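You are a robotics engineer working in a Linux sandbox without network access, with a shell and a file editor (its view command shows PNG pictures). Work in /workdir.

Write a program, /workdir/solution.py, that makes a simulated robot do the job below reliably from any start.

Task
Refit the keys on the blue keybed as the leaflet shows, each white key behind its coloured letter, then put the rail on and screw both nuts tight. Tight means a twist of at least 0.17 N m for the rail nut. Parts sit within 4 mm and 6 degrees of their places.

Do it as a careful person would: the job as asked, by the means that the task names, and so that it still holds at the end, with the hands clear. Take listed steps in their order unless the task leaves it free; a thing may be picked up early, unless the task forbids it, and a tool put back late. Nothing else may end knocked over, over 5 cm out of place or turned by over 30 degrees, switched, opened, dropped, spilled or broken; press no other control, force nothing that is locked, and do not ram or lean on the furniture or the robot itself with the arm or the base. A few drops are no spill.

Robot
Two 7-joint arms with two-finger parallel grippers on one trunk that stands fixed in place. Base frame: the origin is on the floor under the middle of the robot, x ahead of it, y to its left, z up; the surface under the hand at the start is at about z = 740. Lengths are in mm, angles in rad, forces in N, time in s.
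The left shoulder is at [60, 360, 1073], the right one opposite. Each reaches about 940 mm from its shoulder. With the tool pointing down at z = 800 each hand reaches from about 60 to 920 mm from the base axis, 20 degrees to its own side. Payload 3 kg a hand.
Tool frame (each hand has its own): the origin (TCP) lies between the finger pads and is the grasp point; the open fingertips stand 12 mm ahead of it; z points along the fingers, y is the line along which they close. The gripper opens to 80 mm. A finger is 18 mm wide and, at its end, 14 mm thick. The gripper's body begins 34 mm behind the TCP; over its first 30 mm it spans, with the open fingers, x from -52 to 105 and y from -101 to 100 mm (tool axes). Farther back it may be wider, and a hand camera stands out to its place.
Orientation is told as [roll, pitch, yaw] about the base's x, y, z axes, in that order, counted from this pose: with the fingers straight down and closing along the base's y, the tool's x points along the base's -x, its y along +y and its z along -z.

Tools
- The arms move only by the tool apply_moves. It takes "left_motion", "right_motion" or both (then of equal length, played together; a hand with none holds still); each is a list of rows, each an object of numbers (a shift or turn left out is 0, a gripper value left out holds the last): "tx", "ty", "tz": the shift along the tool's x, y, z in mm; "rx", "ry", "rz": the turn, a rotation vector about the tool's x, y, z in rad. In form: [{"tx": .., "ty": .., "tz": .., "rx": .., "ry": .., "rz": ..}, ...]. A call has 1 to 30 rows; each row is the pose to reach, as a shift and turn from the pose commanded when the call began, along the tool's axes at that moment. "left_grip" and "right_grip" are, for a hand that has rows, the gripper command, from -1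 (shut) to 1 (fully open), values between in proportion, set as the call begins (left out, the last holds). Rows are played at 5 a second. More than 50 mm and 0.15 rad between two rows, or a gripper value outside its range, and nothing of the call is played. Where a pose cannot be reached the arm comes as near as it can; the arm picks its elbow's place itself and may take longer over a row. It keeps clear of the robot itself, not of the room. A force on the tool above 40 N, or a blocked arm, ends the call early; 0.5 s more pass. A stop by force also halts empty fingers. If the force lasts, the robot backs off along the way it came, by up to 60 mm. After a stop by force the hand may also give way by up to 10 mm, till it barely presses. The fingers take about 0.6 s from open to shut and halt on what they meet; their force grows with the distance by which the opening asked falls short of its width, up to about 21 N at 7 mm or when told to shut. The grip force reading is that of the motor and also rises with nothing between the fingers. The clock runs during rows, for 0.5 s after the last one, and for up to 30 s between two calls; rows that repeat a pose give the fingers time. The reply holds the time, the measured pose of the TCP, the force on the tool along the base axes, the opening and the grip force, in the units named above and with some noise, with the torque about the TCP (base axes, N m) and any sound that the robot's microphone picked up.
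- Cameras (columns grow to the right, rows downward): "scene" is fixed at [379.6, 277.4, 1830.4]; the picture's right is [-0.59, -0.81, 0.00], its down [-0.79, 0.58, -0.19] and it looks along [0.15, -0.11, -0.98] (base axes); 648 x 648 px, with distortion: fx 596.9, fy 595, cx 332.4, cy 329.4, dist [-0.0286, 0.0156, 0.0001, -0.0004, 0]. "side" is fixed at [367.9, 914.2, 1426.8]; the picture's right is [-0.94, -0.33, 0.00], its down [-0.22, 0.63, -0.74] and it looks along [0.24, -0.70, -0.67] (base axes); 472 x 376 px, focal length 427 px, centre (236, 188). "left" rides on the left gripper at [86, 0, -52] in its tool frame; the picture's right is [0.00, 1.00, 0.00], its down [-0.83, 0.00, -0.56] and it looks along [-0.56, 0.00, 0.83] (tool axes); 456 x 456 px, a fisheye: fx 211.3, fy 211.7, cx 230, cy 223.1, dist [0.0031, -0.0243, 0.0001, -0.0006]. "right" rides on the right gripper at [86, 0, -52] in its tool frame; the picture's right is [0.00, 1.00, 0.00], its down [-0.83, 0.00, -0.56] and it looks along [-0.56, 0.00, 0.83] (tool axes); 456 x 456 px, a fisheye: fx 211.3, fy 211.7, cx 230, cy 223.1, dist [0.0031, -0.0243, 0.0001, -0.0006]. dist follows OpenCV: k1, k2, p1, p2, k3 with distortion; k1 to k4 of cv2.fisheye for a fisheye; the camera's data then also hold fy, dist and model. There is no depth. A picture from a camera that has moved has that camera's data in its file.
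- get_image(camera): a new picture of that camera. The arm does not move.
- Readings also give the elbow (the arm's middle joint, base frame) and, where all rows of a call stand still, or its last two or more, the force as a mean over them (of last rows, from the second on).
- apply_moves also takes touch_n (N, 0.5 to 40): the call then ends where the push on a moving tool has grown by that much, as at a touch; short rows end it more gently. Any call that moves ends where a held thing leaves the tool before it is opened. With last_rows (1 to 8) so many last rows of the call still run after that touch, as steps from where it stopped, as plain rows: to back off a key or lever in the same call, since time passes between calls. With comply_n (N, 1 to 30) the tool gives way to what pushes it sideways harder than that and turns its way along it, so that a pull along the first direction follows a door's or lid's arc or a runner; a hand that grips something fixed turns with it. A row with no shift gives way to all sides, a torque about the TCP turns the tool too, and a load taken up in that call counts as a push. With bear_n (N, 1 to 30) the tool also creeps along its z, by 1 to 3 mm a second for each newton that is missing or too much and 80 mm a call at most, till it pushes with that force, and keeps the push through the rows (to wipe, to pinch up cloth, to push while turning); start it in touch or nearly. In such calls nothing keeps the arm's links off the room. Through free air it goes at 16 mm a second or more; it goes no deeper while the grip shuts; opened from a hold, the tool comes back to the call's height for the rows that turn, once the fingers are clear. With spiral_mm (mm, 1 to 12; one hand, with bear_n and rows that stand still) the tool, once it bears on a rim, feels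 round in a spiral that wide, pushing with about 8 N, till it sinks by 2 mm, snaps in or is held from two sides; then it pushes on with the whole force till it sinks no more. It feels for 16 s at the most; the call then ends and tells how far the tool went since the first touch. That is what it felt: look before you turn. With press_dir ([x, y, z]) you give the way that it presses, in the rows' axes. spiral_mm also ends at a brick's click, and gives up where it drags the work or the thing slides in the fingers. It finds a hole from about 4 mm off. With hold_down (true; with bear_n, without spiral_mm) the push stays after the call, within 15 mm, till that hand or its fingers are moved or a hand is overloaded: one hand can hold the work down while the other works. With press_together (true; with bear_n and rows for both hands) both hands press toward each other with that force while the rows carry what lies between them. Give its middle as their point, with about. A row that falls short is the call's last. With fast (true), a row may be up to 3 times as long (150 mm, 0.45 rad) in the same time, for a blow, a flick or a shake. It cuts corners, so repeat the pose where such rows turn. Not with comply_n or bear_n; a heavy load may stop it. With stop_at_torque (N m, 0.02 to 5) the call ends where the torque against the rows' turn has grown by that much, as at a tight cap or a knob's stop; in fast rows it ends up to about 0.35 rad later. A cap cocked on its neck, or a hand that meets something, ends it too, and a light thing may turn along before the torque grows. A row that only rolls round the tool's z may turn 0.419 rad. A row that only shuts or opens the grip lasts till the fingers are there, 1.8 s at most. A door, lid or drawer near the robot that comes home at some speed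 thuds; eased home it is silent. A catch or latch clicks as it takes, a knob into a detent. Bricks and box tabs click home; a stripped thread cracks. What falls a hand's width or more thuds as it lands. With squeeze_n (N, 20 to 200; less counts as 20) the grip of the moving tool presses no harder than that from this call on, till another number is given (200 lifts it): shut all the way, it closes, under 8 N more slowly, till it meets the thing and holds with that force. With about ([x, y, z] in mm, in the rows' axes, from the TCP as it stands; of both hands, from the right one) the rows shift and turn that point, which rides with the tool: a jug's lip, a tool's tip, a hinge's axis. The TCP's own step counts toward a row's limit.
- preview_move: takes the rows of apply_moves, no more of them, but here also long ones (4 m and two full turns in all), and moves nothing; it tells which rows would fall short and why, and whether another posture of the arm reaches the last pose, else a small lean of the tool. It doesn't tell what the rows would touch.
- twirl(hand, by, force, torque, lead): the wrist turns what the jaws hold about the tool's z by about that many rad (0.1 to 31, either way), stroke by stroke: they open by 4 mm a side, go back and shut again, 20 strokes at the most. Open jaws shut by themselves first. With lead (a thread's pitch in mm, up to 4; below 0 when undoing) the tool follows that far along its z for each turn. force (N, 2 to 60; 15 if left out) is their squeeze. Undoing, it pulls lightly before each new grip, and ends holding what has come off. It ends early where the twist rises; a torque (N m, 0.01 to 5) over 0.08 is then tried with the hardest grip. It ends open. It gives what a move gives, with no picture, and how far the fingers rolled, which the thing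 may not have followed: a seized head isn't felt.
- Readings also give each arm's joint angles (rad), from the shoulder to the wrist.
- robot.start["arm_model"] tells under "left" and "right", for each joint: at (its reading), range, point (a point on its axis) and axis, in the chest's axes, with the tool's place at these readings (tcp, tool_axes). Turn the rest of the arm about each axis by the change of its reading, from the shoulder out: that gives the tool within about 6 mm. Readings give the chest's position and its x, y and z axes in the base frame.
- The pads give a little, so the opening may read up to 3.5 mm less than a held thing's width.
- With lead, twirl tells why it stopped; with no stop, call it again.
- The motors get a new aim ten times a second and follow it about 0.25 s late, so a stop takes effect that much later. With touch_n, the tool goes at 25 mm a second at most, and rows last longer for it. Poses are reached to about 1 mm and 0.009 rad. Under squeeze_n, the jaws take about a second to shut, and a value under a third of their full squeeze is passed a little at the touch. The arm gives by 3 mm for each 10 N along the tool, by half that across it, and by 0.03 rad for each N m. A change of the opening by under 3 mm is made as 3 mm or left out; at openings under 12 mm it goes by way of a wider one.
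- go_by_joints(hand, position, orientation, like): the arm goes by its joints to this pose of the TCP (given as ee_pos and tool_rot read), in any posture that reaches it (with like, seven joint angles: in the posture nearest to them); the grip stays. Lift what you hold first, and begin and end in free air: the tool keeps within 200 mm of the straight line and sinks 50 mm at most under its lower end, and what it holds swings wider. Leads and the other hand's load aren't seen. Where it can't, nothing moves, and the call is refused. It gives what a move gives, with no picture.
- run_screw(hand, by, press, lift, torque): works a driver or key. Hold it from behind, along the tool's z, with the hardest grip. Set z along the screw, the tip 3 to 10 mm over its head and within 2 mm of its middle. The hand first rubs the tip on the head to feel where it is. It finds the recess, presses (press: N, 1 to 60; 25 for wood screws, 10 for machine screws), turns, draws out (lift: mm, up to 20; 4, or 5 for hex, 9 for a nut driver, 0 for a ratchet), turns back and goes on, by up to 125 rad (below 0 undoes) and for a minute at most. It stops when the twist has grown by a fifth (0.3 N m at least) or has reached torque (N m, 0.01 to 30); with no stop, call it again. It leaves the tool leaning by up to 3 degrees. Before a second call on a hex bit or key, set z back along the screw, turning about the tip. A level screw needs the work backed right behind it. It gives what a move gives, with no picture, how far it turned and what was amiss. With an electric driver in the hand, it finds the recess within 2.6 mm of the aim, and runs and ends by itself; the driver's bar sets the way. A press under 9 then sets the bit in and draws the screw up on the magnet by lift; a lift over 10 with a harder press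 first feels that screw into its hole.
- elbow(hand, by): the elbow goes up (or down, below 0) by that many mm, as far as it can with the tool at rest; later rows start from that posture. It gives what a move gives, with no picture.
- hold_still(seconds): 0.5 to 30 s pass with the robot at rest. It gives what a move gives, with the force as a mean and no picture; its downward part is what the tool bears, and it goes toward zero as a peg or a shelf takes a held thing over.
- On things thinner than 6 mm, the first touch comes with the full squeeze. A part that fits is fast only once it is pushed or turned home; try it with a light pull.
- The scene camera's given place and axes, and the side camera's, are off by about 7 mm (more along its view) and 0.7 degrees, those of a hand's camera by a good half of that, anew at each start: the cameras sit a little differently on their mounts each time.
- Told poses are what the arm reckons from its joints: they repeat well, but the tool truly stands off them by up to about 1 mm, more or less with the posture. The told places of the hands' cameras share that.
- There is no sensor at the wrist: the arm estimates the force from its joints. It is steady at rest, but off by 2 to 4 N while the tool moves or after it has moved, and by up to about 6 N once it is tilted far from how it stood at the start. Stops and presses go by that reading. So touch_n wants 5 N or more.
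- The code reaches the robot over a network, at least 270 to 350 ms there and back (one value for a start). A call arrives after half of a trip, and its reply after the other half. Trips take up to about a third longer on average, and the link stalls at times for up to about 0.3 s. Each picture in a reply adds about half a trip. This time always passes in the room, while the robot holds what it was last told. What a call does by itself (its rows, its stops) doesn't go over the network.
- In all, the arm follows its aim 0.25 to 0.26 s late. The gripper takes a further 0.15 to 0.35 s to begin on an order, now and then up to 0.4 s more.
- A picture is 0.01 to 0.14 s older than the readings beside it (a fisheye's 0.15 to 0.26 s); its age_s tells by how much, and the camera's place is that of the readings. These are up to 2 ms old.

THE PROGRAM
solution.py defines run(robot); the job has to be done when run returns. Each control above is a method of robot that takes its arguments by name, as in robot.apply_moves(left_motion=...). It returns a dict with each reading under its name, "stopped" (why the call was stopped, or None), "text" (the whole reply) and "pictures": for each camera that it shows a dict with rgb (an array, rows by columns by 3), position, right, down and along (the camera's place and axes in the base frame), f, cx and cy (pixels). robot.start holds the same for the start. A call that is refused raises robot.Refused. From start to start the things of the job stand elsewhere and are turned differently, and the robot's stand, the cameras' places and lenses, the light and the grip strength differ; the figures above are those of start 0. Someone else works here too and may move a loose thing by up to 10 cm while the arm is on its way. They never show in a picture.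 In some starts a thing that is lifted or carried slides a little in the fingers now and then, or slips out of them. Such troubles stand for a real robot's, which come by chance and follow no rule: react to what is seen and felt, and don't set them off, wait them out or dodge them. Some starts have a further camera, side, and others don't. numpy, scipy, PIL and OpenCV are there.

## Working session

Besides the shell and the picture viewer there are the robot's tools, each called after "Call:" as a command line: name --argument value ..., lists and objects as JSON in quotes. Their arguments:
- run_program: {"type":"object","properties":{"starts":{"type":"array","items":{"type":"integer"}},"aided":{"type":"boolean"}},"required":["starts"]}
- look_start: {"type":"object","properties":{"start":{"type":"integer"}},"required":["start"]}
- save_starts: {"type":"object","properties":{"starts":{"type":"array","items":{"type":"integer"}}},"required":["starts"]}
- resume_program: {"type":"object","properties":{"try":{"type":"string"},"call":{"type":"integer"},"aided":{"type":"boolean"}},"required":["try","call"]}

Start 0 reads:
clock: 0.0
left_ee_pos: [600.2, 242.2, 1041.5]
left_tool_rot: [0.0, 0.001, 0.0]
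left_force: [0.0, 0.0, 0.0]
left_torque: [0.0, 0.0, 0.0]
left_width: 80.0
left_finger_force: 0.0
left_joint angles: [0.127, 0.045, 0.087, 2.091, -0.005, 1.005, 0.218]
left_elbow: [155.0, 341.0, 1384.9]
right_ee_pos: [465.3, -240.8, 1008.0]
right_tool_rot: [0.0, 0.0, -0.002]
right_force: [0.0, 0.0, 0.0]
right_torque: [0.0, 0.0, 0.0]
right_width: 80.0
right_finger_force: 0.1
right_joint angles: [0.15, -0.295, 0.136, 2.564, 0.051, 0.871, 0.248]
right_elbow: [45.2, -351.0, 1399.1]
chest position: [-0.2, -0.1, 1073.1]
chest axes: [[1.0, -0.0002, 0.0], [0.0002, 1.0, 0.0], [0.0, 0.0, 1.0]]
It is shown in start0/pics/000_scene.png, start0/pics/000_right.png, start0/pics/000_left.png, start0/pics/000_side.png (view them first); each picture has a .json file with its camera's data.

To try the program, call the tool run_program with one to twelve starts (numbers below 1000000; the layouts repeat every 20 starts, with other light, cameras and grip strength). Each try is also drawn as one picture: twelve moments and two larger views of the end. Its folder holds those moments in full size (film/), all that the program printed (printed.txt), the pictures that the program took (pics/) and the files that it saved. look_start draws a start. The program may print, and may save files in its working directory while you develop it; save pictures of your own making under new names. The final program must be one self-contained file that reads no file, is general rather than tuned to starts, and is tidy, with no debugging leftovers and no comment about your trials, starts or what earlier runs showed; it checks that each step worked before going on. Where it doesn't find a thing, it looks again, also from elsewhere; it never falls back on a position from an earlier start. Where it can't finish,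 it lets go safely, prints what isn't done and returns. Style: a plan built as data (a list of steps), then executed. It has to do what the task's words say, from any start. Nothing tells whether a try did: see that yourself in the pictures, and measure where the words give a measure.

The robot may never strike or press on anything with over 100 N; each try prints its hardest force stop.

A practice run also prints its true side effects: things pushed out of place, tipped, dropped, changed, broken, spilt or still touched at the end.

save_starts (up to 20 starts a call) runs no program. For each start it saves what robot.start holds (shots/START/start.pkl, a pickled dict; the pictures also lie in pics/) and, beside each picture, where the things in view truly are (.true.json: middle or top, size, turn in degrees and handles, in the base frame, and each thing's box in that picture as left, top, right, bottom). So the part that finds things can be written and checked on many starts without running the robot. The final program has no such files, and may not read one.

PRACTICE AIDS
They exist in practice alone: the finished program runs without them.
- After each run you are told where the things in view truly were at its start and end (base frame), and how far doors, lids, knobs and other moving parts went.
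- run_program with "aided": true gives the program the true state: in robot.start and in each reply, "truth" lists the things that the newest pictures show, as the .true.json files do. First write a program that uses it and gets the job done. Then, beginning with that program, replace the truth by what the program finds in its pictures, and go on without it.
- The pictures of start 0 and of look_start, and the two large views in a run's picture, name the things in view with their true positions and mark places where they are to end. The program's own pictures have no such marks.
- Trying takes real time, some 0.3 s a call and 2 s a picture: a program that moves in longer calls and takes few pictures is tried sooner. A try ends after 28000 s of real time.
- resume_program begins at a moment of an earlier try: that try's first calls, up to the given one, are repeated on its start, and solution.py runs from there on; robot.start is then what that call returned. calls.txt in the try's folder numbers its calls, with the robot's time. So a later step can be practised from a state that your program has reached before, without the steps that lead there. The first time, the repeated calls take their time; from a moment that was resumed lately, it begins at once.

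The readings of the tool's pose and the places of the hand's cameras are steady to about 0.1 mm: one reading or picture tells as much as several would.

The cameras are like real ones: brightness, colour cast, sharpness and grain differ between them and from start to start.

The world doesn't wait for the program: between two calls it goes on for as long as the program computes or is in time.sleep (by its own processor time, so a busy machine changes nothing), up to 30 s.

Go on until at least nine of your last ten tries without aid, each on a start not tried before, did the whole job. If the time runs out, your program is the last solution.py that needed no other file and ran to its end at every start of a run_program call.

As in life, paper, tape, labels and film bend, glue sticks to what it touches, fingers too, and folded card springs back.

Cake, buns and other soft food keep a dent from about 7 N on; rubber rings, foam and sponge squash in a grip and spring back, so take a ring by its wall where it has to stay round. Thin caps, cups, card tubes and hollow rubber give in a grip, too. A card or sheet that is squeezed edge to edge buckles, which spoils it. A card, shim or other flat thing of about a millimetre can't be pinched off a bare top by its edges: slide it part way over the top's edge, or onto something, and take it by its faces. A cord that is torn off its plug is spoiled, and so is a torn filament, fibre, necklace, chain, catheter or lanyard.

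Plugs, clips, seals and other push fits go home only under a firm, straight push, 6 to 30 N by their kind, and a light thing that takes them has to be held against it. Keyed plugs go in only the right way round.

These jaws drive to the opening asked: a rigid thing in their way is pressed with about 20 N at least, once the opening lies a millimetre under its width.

```bash
cd /workdir; ls -laR . | head -60; cat start0/pics/*.json; nproc; free -g; python3 -c "import cv2, scipy, numpy; print(cv2.__version__, scipy.__version__, numpy.__version__)"
```

```text
.:
total 16
drwxr-xr-x  4 agent agent 4096 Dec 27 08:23 .
drwxr-xr-x 22 root  root  4096 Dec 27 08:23 ..
drwxr-xr-x  2 agent agent 4096 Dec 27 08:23 pics
drwxr-xr-x  3 agent agent 4096 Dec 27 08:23 start0

./pics:
total 8
drwxr-xr-x 2 agent agent 4096 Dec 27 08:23 .
drwxr-xr-x 4 agent agent 4096 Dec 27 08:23 ..

./start0:
total 12
drwxr-xr-x 3 agent agent 4096 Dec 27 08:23 .
drwxr-xr-x 4 agent agent 4096 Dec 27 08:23 ..
drwxr-xr-x 2 agent agent 4096 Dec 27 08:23 pics

./start0/pics:
total 1468
drwxr-xr-x 2 agent agent   4096 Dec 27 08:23 .
drwxr-xr-x 3 agent agent   4096 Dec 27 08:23 ..
-rw-r--r-- 1 agent agent    272 Jan  1  1970 000_left.json
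-rw-r--r-- 1 agent agent 299639 Jan  1  1970 000_left.png
-rw-r--r-- 1 agent agent    273 Jan  1  1970 000_right.json
-rw-r--r-- 1 agent agent 265248 Jan  1  1970 000_right.png
-rw-r--r-- 1 agent agent    274 Jan  1  1970 000_scene.json
-rw-r--r-- 1 agent agent 574341 Jan  1  1970 000_scene.png
-rw-r--r-- 1 agent agent    195 Jan  1  1970 000_side.json
-rw-r--r-- 1 agent agent 331414 Jan  1  1970 000_side.png
{"position": [514.5, 242.5, 1093.7], "right": [0.0011, 1.0, -0.0002], "down": [0.8275, -0.0007, 0.5615], "along": [0.5615, -0.0007, -0.8275], "f": 211.3, "cx": 230.0, "cy": 223.1, "fy": 211.7, "dist": [0.0031, -0.0243, 0.0001, -0.0006], "model": "fisheye", "age_s": 0.218}{"position": [379.4, -241.0, 1059.0], "right": [0.0015, 1.0, -0.0002], "down": [0.8265, -0.0011, 0.5629], "along": [0.5629, -0.0009, -0.8265], "f": 211.3, "cx": 230.0, "cy": 223.1, "fy": 211.7, "dist": [0.0031, -0.0243, 0.0001, -0.0006], "model": "fisheye", "age_s": 0.219}{"position": [379.6, 277.4, 1830.4], "right": [-0.5923, -0.8057, 0.0], "down": [-0.7912, 0.5817, -0.1887], "along": [0.152, -0.1118, -0.982], "f": 596.9, "cx": 332.4, "cy": 329.4, "fy": 595.0, "dist": [-0.0286, 0.0156, 0.0001, -0.0004, 0], "model": "radial", "age_s": 0.065}{"position": [367.9, 914.2, 1426.8], "right": [-0.944, -0.3299, 0.0], "down": [-0.2209, 0.6322, -0.7427], "along": [0.245, -0.7011, -0.6696], "f": 426.8, "cx": 236.0, "cy": 188.0, "age_s": 0.112}2
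               total        used        free      shared  buff/cache   available
Mem:               3           0           3           0           0           3
Swap:              0           0           0
4.12.0 1.16.1 2.3.5
```

View /workdir/start0/pics/000_scene.png

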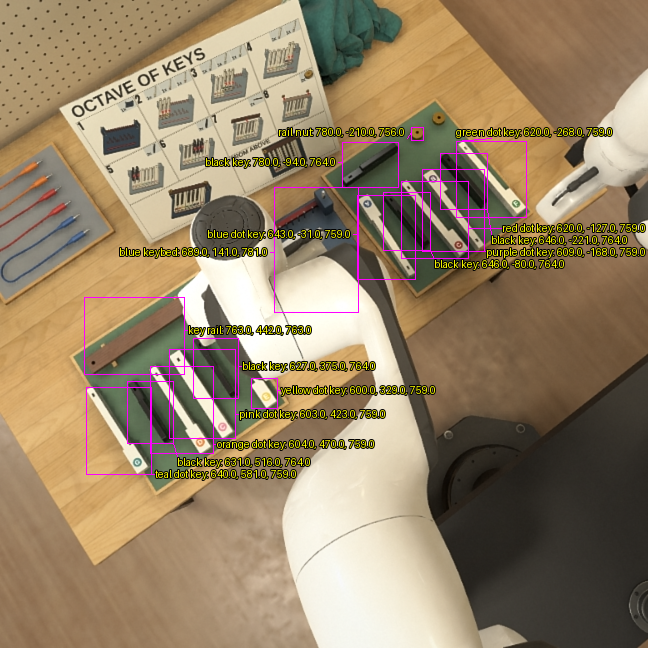

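View /workdir/start0/pics/000_right.png

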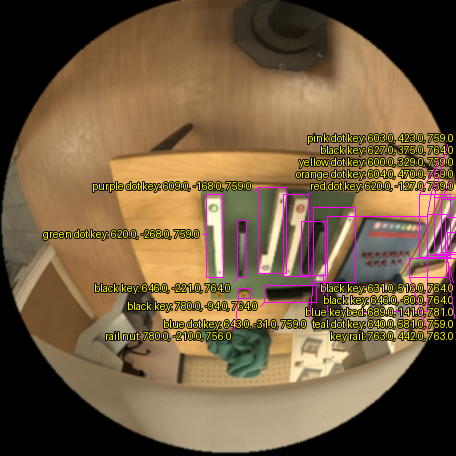

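View /workdir/start0/pics/000_left.png

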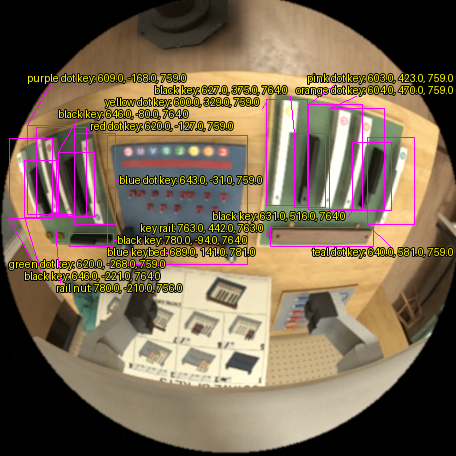

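View /workdir/start0/pics/000_side.png

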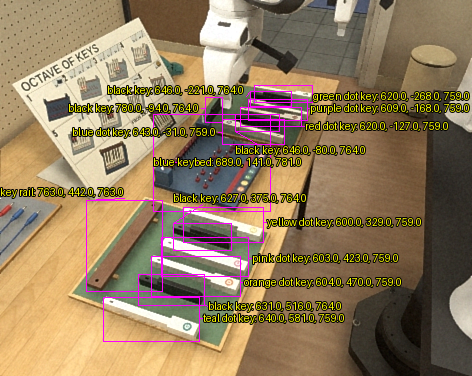

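Call:
save_starts --starts '[0,1,2,3,4,5,6,7,8,9,10,11,12,13,14,15,16,17,18,19]'

```text
shots/0: start.pkl, pics/000_scene.true.json, pics/000_right.true.json, pics/000_left.true.json, pics/000_side.true.json
shots/1: start.pkl, pics/000_scene.true.json, pics/000_right.true.json, pics/000_left.true.json, pics/000_side.true.json
shots/2: start.pkl, pics/000_scene.true.json, pics/000_right.true.json, pics/000_left.true.json, pics/000_side.true.json
shots/3: start.pkl, pics/000_scene.true.json, pics/000_right.true.json, pics/000_left.true.json, pics/000_side.true.json
shots/4: start.pkl, pics/000_scene.true.json, pics/000_right.true.json, pics/000_left.true.json, pics/000_side.true.json
shots/5: start.pkl, pics/000_scene.true.json, pics/000_right.true.json, pics/000_left.true.json, pics/000_side.true.json
shots/6: start.pkl, pics/000_scene.true.json, pics/000_right.true.json, pics/000_left.true.json, pics/000_side.true.json
shots/7: start.pkl, pics/000_scene.true.json, pics/000_right.true.json, pics/000_left.true.json, pics/000_side.true.json
shots/8: start.pkl, pics/000_scene.true.json, pics/000_right.true.json, pics/000_left.true.json, pics/000_side.true.json
shots/9: start.pkl, pics/000_scene.true.json, pics/000_right.true.json, pics/000_left.true.json, pics/000_side.true.json
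shots/10: start.pkl, pics/000_scene.true.json, pics/000_right.true.json, pics/000_left.true.json, pics/000_side.true.json
shots/11: start.pkl, pics/000_scene.true.json, pics/000_right.true.json, pics/000_left.true.json, pics/000_side.true.json
shots/12: start.pkl, pics/000_scene.true.json, pics/000_right.true.json, pics/000_left.true.json, pics/000_side.true.json
shots/13: start.pkl, pics/000_scene.true.json, pics/000_right.true.json, pics/000_left.true.json, pics/000_side.true.json
shots/14: start.pkl, pics/000_scene.true.json, pics/000_right.true.json, pics/000_left.true.json, pics/000_side.true.json
shots/15: start.pkl, pics/000_scene.true.json, pics/000_right.true.json, pics/000_left.true.json, pics/000_side.true.json
shots/16: start.pkl, pics/000_scene.true.json, pics/000_right.true.json, pics/000_left.true.json, pics/000_side.true.json
shots/17: start.pkl, pics/000_scene.true.json, pics/000_right.true.json, pics/000_left.true.json, pics/000_side.true.json
shots/18: start.pkl, pics/000_scene.true.json, pics/000_right.true.json, pics/000_left.true.json, pics/000_side.true.json
shots/19: start.pkl, pics/000_scene.true.json, pics/000_right.true.json, pics/000_left.true.json, pics/000_side.true.json
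```

```bash
cd /workdir; ls shots/0/pics; cat shots/0/pics/000_scene.true.json; echo; python3 -c "
import pickle
d=pickle.load(open('shots/0/start.pkl','rb'))
for k,v in d.items():
    if k=='pictures':
        for c,p in v.items(): print(c,{a:(b if a!='rgb' else b.shape) for a,b in p.items()})
    else: print(k,':',v)
"
```

```text
000_left.json
000_left.png
000_left.true.json
000_right.json
000_right.png
000_right.true.json
000_scene.json
000_scene.png
000_scene.true.json
000_side.json
000_side.png
000_side.true.json
{"time_s": 0.0, "things": [{"name": "blue keybed", "centre": [689.0, 141.0, 781.0], "size": [240.0, 215.0, 83.0], "yaw": -94.0, "tilt": 0, "foot_top_z": [740.0, 823.0], "box": [274, 187, 358, 312]}, {"name": "red dot key", "centre": [620.0, -127.0, 759.0], "size": [22.0, 180.0, 20.0], "yaw": -90.0, "tilt": 0, "foot_top_z": [749.0, 769.0], "box": [401, 181, 468, 258]}, {"name": "black key", "centre": [631.0, 516.0, 764.0], "size": [12.0, 128.0, 31.0], "yaw": -91.0, "tilt": 0, "foot_top_z": [749.0, 780.0], "box": [127, 381, 173, 443]}, {"name": "orange dot key", "centre": [604.0, 470.0, 759.0], "size": [22.0, 180.0, 20.0], "yaw": -91.0, "tilt": 0, "foot_top_z": [749.0, 769.0], "box": [150, 366, 213, 453]}, {"name": "black key", "centre": [646.0, -80.0, 764.0], "size": [12.0, 128.0, 31.0], "yaw": -90.0, "tilt": 0, "foot_top_z": [749.0, 780.0], "box": [383, 192, 430, 250]}, {"name": "yellow dot key", "centre": [600.0, 329.0, 759.0], "size": [23.0, 180.0, 20.0], "yaw": -91.0, "tilt": 0, "foot_top_z": [749.0, 769.0], "box": [251, 378, 277, 408]}, {"name": "green dot key", "centre": [620.0, -268.0, 759.0], "size": [22.0, 180.0, 20.0], "yaw": -90.0, "tilt": 0, "foot_top_z": [749.0, 769.0], "box": [456, 141, 526, 217]}, {"name": "black key", "centre": [627.0, 375.0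, 764.0], "size": [12.0, 128.0, 31.0], "yaw": -91.0, "tilt": 0, "foot_top_z": [749.0, 780.0], "box": [193, 338, 238, 398]}, {"name": "teal dot key", "centre": [640.0, 581.0, 759.0], "size": [22.0, 180.0, 20.0], "yaw": -90.0, "tilt": 0, "foot_top_z": [749.0, 769.0], "box": [86, 387, 151, 474]}, {"name": "black key", "centre": [646.0, -221.0, 764.0], "size": [12.0, 128.0, 31.0], "yaw": -90.0, "tilt": 0, "foot_top_z": [749.0, 780.0], "box": [440, 153, 487, 209]}, {"name": "blue dot key", "centre": [643.0, -31.0, 759.0], "size": [22.0, 180.0, 20.0], "yaw": 85.0, "tilt": 0, "foot_top_z": [749.0, 769.0], "box": [357, 195, 415, 279]}, {"name": "black key", "centre": [780.0, -94.0, 764.0], "size": [12.0, 128.0, 31.0], "yaw": 0.0, "tilt": 0, "foot_top_z": [749.0, 780.0], "box": [342, 142, 398, 187]}, {"name": "purple dot key", "centre": [609.0, -168.0, 759.0], "size": [22.0, 180.0, 20.0], "yaw": 88.0, "tilt": 0, "foot_top_z": [749.0, 769.0], "box": [422, 169, 484, 251]}, {"name": "pink dot key", "centre": [603.0, 423.0, 759.0], "size": [22.0, 180.0, 20.0], "yaw": -91.0, "tilt": 0, "foot_top_z": [749.0, 769.0], "box": [169, 349, 235, 438]}, {"name": "key rail", "centre": [763.0, 442.0, 763.0], "size": [240.0, 32.0, 12.0], "yaw": -91.0, "tilt": 0, "foot_top_z": [757.0, 769.0], "box": [84, 297, 184, 374]}, {"name": "rail nut", "centre": [780.0, -210.0, 756.0], "size": [24.0, 24.0, 14.0], "yaw": -90.0, "tilt": 0, "foot_top_z": [749.0, 763.0], "box": [411, 127, 423, 140]}]}
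stopped : None
text : clock: 0.0
left_ee_pos: [600.2, 242.2, 1041.5]
left_tool_rot: [0.0, 0.001, 0.0]
left_force: [0.0, 0.0, 0.0]
left_torque: [0.0, 0.0, 0.0]
left_width: 80.0
left_finger_force: 0.0
left_joint angles: [0.127, 0.045, 0.087, 2.091, -0.005, 1.005, 0.218]
left_elbow: [155.0, 341.0, 1384.9]
right_ee_pos: [465.3, -240.8, 1008.0]
right_tool_rot: [0.0, 0.0, -0.002]
right_force: [0.0, 0.0, 0.0]
right_torque: [0.0, 0.0, 0.0]
right_width: 80.0
right_finger_force: 0.1
right_joint angles: [0.15, -0.295, 0.136, 2.564, 0.051, 0.871, 0.248]
right_elbow: [45.2, -351.0, 1399.1]
chest position: [-0.2, -0.1, 1073.1]
chest axes: [[1.0, -0.0002, 0.0], [0.0002, 1.0, 0.0], [0.0, 0.0, 1.0]]
clock : 0.0
left_ee_pos : [600.2, 242.2, 1041.5]
left_tool_rot : [0.0, 0.001, 0.0]
left_force : [0.0, 0.0, 0.0]
left_torque : [0.0, 0.0, 0.0]
left_width : 80.0
left_finger_force : 0.0
left_joint angles : [0.127, 0.045, 0.087, 2.091, -0.005, 1.005, 0.218]
left_elbow : [155.0, 341.0, 1384.9]
right_ee_pos : [465.3, -240.8, 1008.0]
right_tool_rot : [0.0, 0.0, -0.002]
right_force : [0.0, 0.0, 0.0]
right_torque : [0.0, 0.0, 0.0]
right_width : 80.0
right_finger_force : 0.1
right_joint angles : [0.15, -0.295, 0.136, 2.564, 0.051, 0.871, 0.248]
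right_elbow : [45.2, -351.0, 1399.1]
chest position : [-0.2, -0.1, 1073.1]
chest axes : [[1.0, -0.0002, 0.0], [0.0002, 1.0, 0.0], [0.0, 0.0, 1.0]]
scene {'position': array([ 379.6,  277.4, 1830.4]), 'right': array([-0.5923, -0.8057,  0.    ]), 'down': array([-0.7912,  0.5817, -0.1887]), 'along': array([ 0.152 , -0.1118, -0.982 ]), 'f': 596.9, 'cx': 332.4, 'cy': 329.4, 'fy': 595.0, 'dist': array([-0.0286,  0.0156,  0.0001, -0.0004,  0.    ]), 'model': 'radial', 'age_s': 0.065, 'rgb': (648, 648, 3)}
right {'position': array([ 379.4, -241. , 1059. ]), 'right': array([ 1.5e-03,  1.0e+00, -2.0e-04]), 'down': array([ 0.8265, -0.0011,  0.5629]), 'along': array([ 0.5629, -0.0009, -0.8265]), 'f': 211.3, 'cx': 230.0, 'cy': 223.1, 'fy': 211.7, 'dist': array([ 0.0031, -0.0243,  0.0001, -0.0006]), 'model': 'fisheye', 'age_s': 0.219, 'rgb': (456, 456, 3)}
left {'position': array([ 514.5,  242.5, 1093.7]), 'right': array([ 1.1e-03,  1.0e+00, -2.0e-04]), 'down': array([ 8.275e-01, -7.000e-04,  5.615e-01]), 'along': array([ 5.615e-01, -7.000e-04, -8.275e-01]), 'f': 211.3, 'cx': 230.0, 'cy': 223.1, 'fy': 211.7, 'dist': array([ 0.0031, -0.0243,  0.0001, -0.0006]), 'model': 'fisheye', 'age_s': 0.218, 'rgb': (456, 456, 3)}
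side {'position': array([ 367.9,  914.2, 1426.8]), 'right': array([-0.944 , -0.3299,  0.    ]), 'down': array([-0.2209,  0.6322, -0.7427]), 'along': array([ 0.245 , -0.7011, -0.6696]), 'f': 426.8, 'cx': 236.0, 'cy': 188.0, 'age_s': 0.112, 'rgb': (376, 472, 3)}
arm_model : {'left': {'at': [0.12758, 0.04538, 0.08779, 2.0916, -0.00471, 1.00601, 0.21747], 'range': [[-2.86234, 2.86234], [-1.72788, 1.72788], [-2.86234, 2.86234], [0.10472, 3.03687], [-2.86234, 2.86234], [-0.57596, 3.12414], [-3.64774, 2.07694]], 'point': [[60.0, 360.0, 0.0], [60.0, 360.0, 0.0], [74.2, 358.2, 315.7], [154.7, 340.5, 311.9], [514.5, 261.3, 175.6], [514.5, 261.3, 175.6], [600.3, 242.3, 68.5]], 'axis': [[0.0, 0.0, -1.0], [0.1273, 0.9919, 0.0], [-0.045, 0.0058, -0.999], [0.2137, 0.9769, -0.004], [-0.8241, 0.1825, 0.5363], [0.2162, 0.9764, 0.0], [0.0012, -0.0002, 1.0]], 'slides': [False, False, False, False, False, False, False], 'tcp': [600.1, 242.3, -31.5], 'tool_axes': [[-1.0, 0.0004, 0.0012], [0.0004, 1.0, 0.0002], [-0.0012, 0.0002, -1.0]]}, 'right': {'at': [0.15045, -0.29514, 0.13544, 2.56441, 0.05149, 0.87005, 0.24766], 'range': [[-2.86234, 2.86234], [-1.72788, 1.72788], [-2.86234, 2.86234], [0.10472, 3.03687], [-2.86234, 2.86234], [-0.57596, 3.12414], [-3.64774, 2.07694]], 'point': [[60.0, -360.0, 0.0], [60.0, -360.0, 0.0], [-30.9, -373.8, 302.3], [44.8, -351.0, 326.1], [379.9, -262.2, 141.6], [379.9, -262.2, 141.6], [465.3, -240.7, 34.7]], 'axis': [[0.0, 0.0, 1.0], [-0.1499, 0.9887, 0.0], [-0.2876, -0.0436, 0.9568], [-0.2762, 0.9603, -0.0393], [0.7414, 0.1869, -0.6445], [-0.2444, 0.9697, 0.0], [0.0003, 0.0001, -1.0]], 'slides': [False, False, False, False, False, False, False], 'tcp': [465.3, -240.7, -65.3], 'tool_axes': [[-1.0, 0.0009, -0.0003], [0.0009, 1.0, 0.0001], [0.0003, 0.0001, -1.0]]}}
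```

View /workdir/shots/0/pics/000_scene.png

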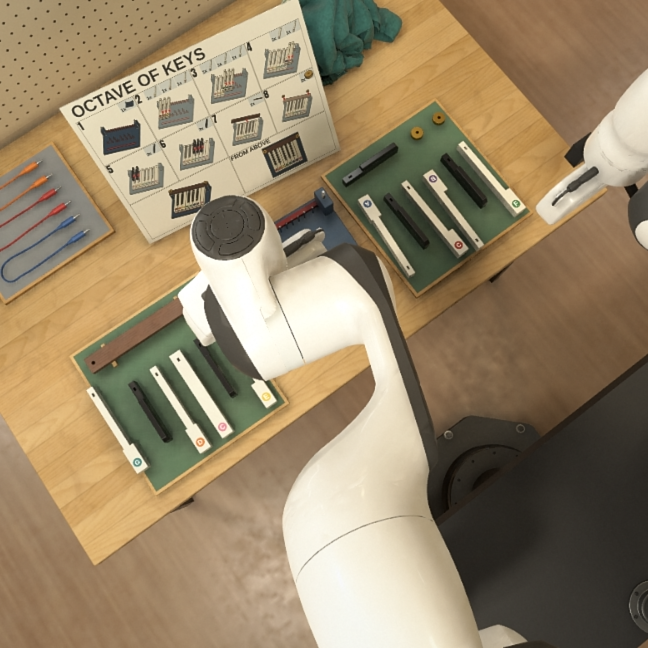

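```bash
cd /workdir; mkdir -p v; python3 -c "
import pickle, numpy as np, cv2, json,os
ims=[]
for s in range(20):
    d=pickle.load(open(f'shots/{s}/start.pkl','rb'))
    im=d['pictures']['scene']['rgb'][:,:,::-1].copy()
    print(s, list(d['pictures']), im.shape, d['left_ee_pos'], d['right_ee_pos'], d['chest position'], d['pictures']['scene']['position'], d['pictures']['scene']['f'],d['pictures']['left']['rgb'].shape,d['pictures']['left']['f'])
    im=cv2.resize(im,(648,648))
    cv2.putText(im,str(s),(10,40),0,1.2,(0,0,255),2)
    ims.append(im)
for k in range(0,20,6):
    g=ims[k:k+6]
    while len(g)<6: g.append(np.zeros_like(ims[0]))
    cv2.imwrite(f'v/sc{k//6}.png',np.vstack([np.hstack(g[:3]),np.hstack(g[3:])]))
"
```

```text
0 ['scene', 'right', 'left', 'side'] (648, 648, 3) [600.2, 242.2, 1041.5] [465.3, -240.8, 1008.0] [-0.2, -0.1, 1073.1] [ 379.6  277.4 1830.4] 596.9 (456, 456, 3) 211.3
1 ['scene', 'right', 'left', 'side'] (648, 648, 3) [606.6, 324.1, 1087.8] [512.1, -145.4, 1063.7] [-0.1, -0.0, 1072.9] [ 348.4  414.  2159.8] 801.6 (456, 456, 3) 211.3
2 ['scene', 'right', 'left', 'side'] (648, 648, 3) [632.1, 113.4, 1074.8] [563.4, -402.0, 1057.6] [-0.1, -0.0, 1073.0] [ 875.9  399.2 2103.3] 770.1 (456, 456, 3) 211.3
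3 ['scene', 'right', 'left', 'side'] (648, 648, 3) [614.7, 192.4, 1065.6] [468.1, -360.0, 992.1] [-0.0, -0.0, 1072.9] [ 215.2  231.4 2120.2] 745.4 (456, 456, 3) 211.3
4 ['scene', 'right', 'left', 'side'] (648, 648, 3) [482.9, 45.1, 994.8] [516.1, -378.3, 1059.8] [0.1, 0.1, 1072.9] [ 162.3  118.9 2111.9] 788.1 (456, 456, 3) 211.3
5 ['scene', 'right', 'left', 'side'] (648, 648, 3) [540.2, 209.5, 1009.3] [479.6, -335.7, 1008.7] [-0.0, -0.2, 1072.8] [ 189.1  329.9 2138. ] 758.0 (456, 456, 3) 211.3
6 ['scene', 'right', 'left', 'side'] (648, 648, 3) [563.6, 134.2, 1091.3] [557.6, -329.7, 1091.8] [-0.1, 0.0, 1072.9] [ 856.  -165.4 1792.3] 575.7 (456, 456, 3) 211.3
7 ['scene', 'right', 'left', 'side'] (648, 648, 3) [535.0, 242.3, 1043.6] [627.6, -171.4, 1035.9] [0.2, -0.3, 1072.8] [ 119.5  398.1 2142.3] 766.9 (456, 456, 3) 211.3
8 ['scene', 'right', 'left', 'side'] (648, 648, 3) [653.3, 130.9, 1025.3] [488.9, -327.5, 1031.5] [-0.1, 0.1, 1073.0] [ 190.4  291.  2113.3] 754.3 (456, 456, 3) 211.3
9 ['scene', 'right', 'left', 'side'] (648, 648, 3) [564.4, 255.7, 1017.1] [540.4, -176.1, 1059.5] [-0.0, 0.0, 1073.1] [ 324.4  314.  1822.5] 567.7 (456, 456, 3) 211.3
10 ['scene', 'right', 'left', 'side'] (648, 648, 3) [513.8, 220.7, 1058.7] [597.2, -252.1, 998.8] [0.1, -0.1, 1073.0] [  97.2  377.  2127. ] 760.7 (456, 456, 3) 211.3
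11 ['scene', 'right', 'left', 'side'] (648, 648, 3) [499.9, 303.5, 1031.5] [512.5, -164.2, 999.8] [-0.1, 0.0, 1073.1] [ 176.2  247.5 2179.1] 777.7 (456, 456, 3) 211.3
12 ['scene', 'right', 'left', 'side'] (648, 648, 3) [517.1, 2.3, 1078.8] [562.9, -401.2, 994.6] [-0.0, 0.1, 1073.2] [ 606.7  -13.5 1859.1] 626.4 (456, 456, 3) 211.3
13 ['scene', 'right', 'left', 'side'] (648, 648, 3) [548.5, 184.5, 1056.8] [534.4, -240.4, 993.5] [-0.1, -0.1, 1073.0] [ 465.5  183.5 1849.6] 618.5 (456, 456, 3) 211.3
14 ['scene', 'right', 'left', 'side'] (648, 648, 3) [407.2, 50.7, 1092.4] [471.6, -380.3, 1021.0] [-0.1, 0.1, 1073.1] [ 472.3 -226.  1813.9] 699.3 (456, 456, 3) 211.3
15 ['scene', 'right', 'left', 'side'] (648, 648, 3) [618.6, 217.1, 1079.5] [460.0, -265.7, 1000.9] [0.1, -0.0, 1073.0] [ 683.1  153.7 2218.1] 779.2 (456, 456, 3) 211.3
16 ['scene', 'right', 'left', 'side'] (648, 648, 3) [602.1, 166.8, 1039.8] [452.1, -373.2, 989.6] [-0.0, 0.1, 1073.1] [ 811.9  148.5 1814.4] 579.4 (456, 456, 3) 211.3
17 ['scene', 'right', 'left', 'side'] (648, 648, 3) [583.8, 177.9, 1064.2] [582.5, -331.7, 1032.7] [-0.0, 0.2, 1072.8] [ 449.6  358.9 1802.7] 567.9 (456, 456, 3) 211.3
18 ['scene', 'right', 'left', 'side'] (648, 648, 3) [532.2, 218.2, 1059.7] [469.0, -253.3, 987.4] [-0.1, -0.0, 1073.0] [ 286.3  154.  1842. ] 544.9 (456, 456, 3) 211.3
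19 ['scene', 'right', 'left', 'side'] (648, 648, 3) [472.8, 222.4, 988.1] [498.7, -186.8, 992.1] [0.0, -0.1, 1073.0] [ 622.9  208.  1858.5] 595.6 (456, 456, 3) 211.3
```

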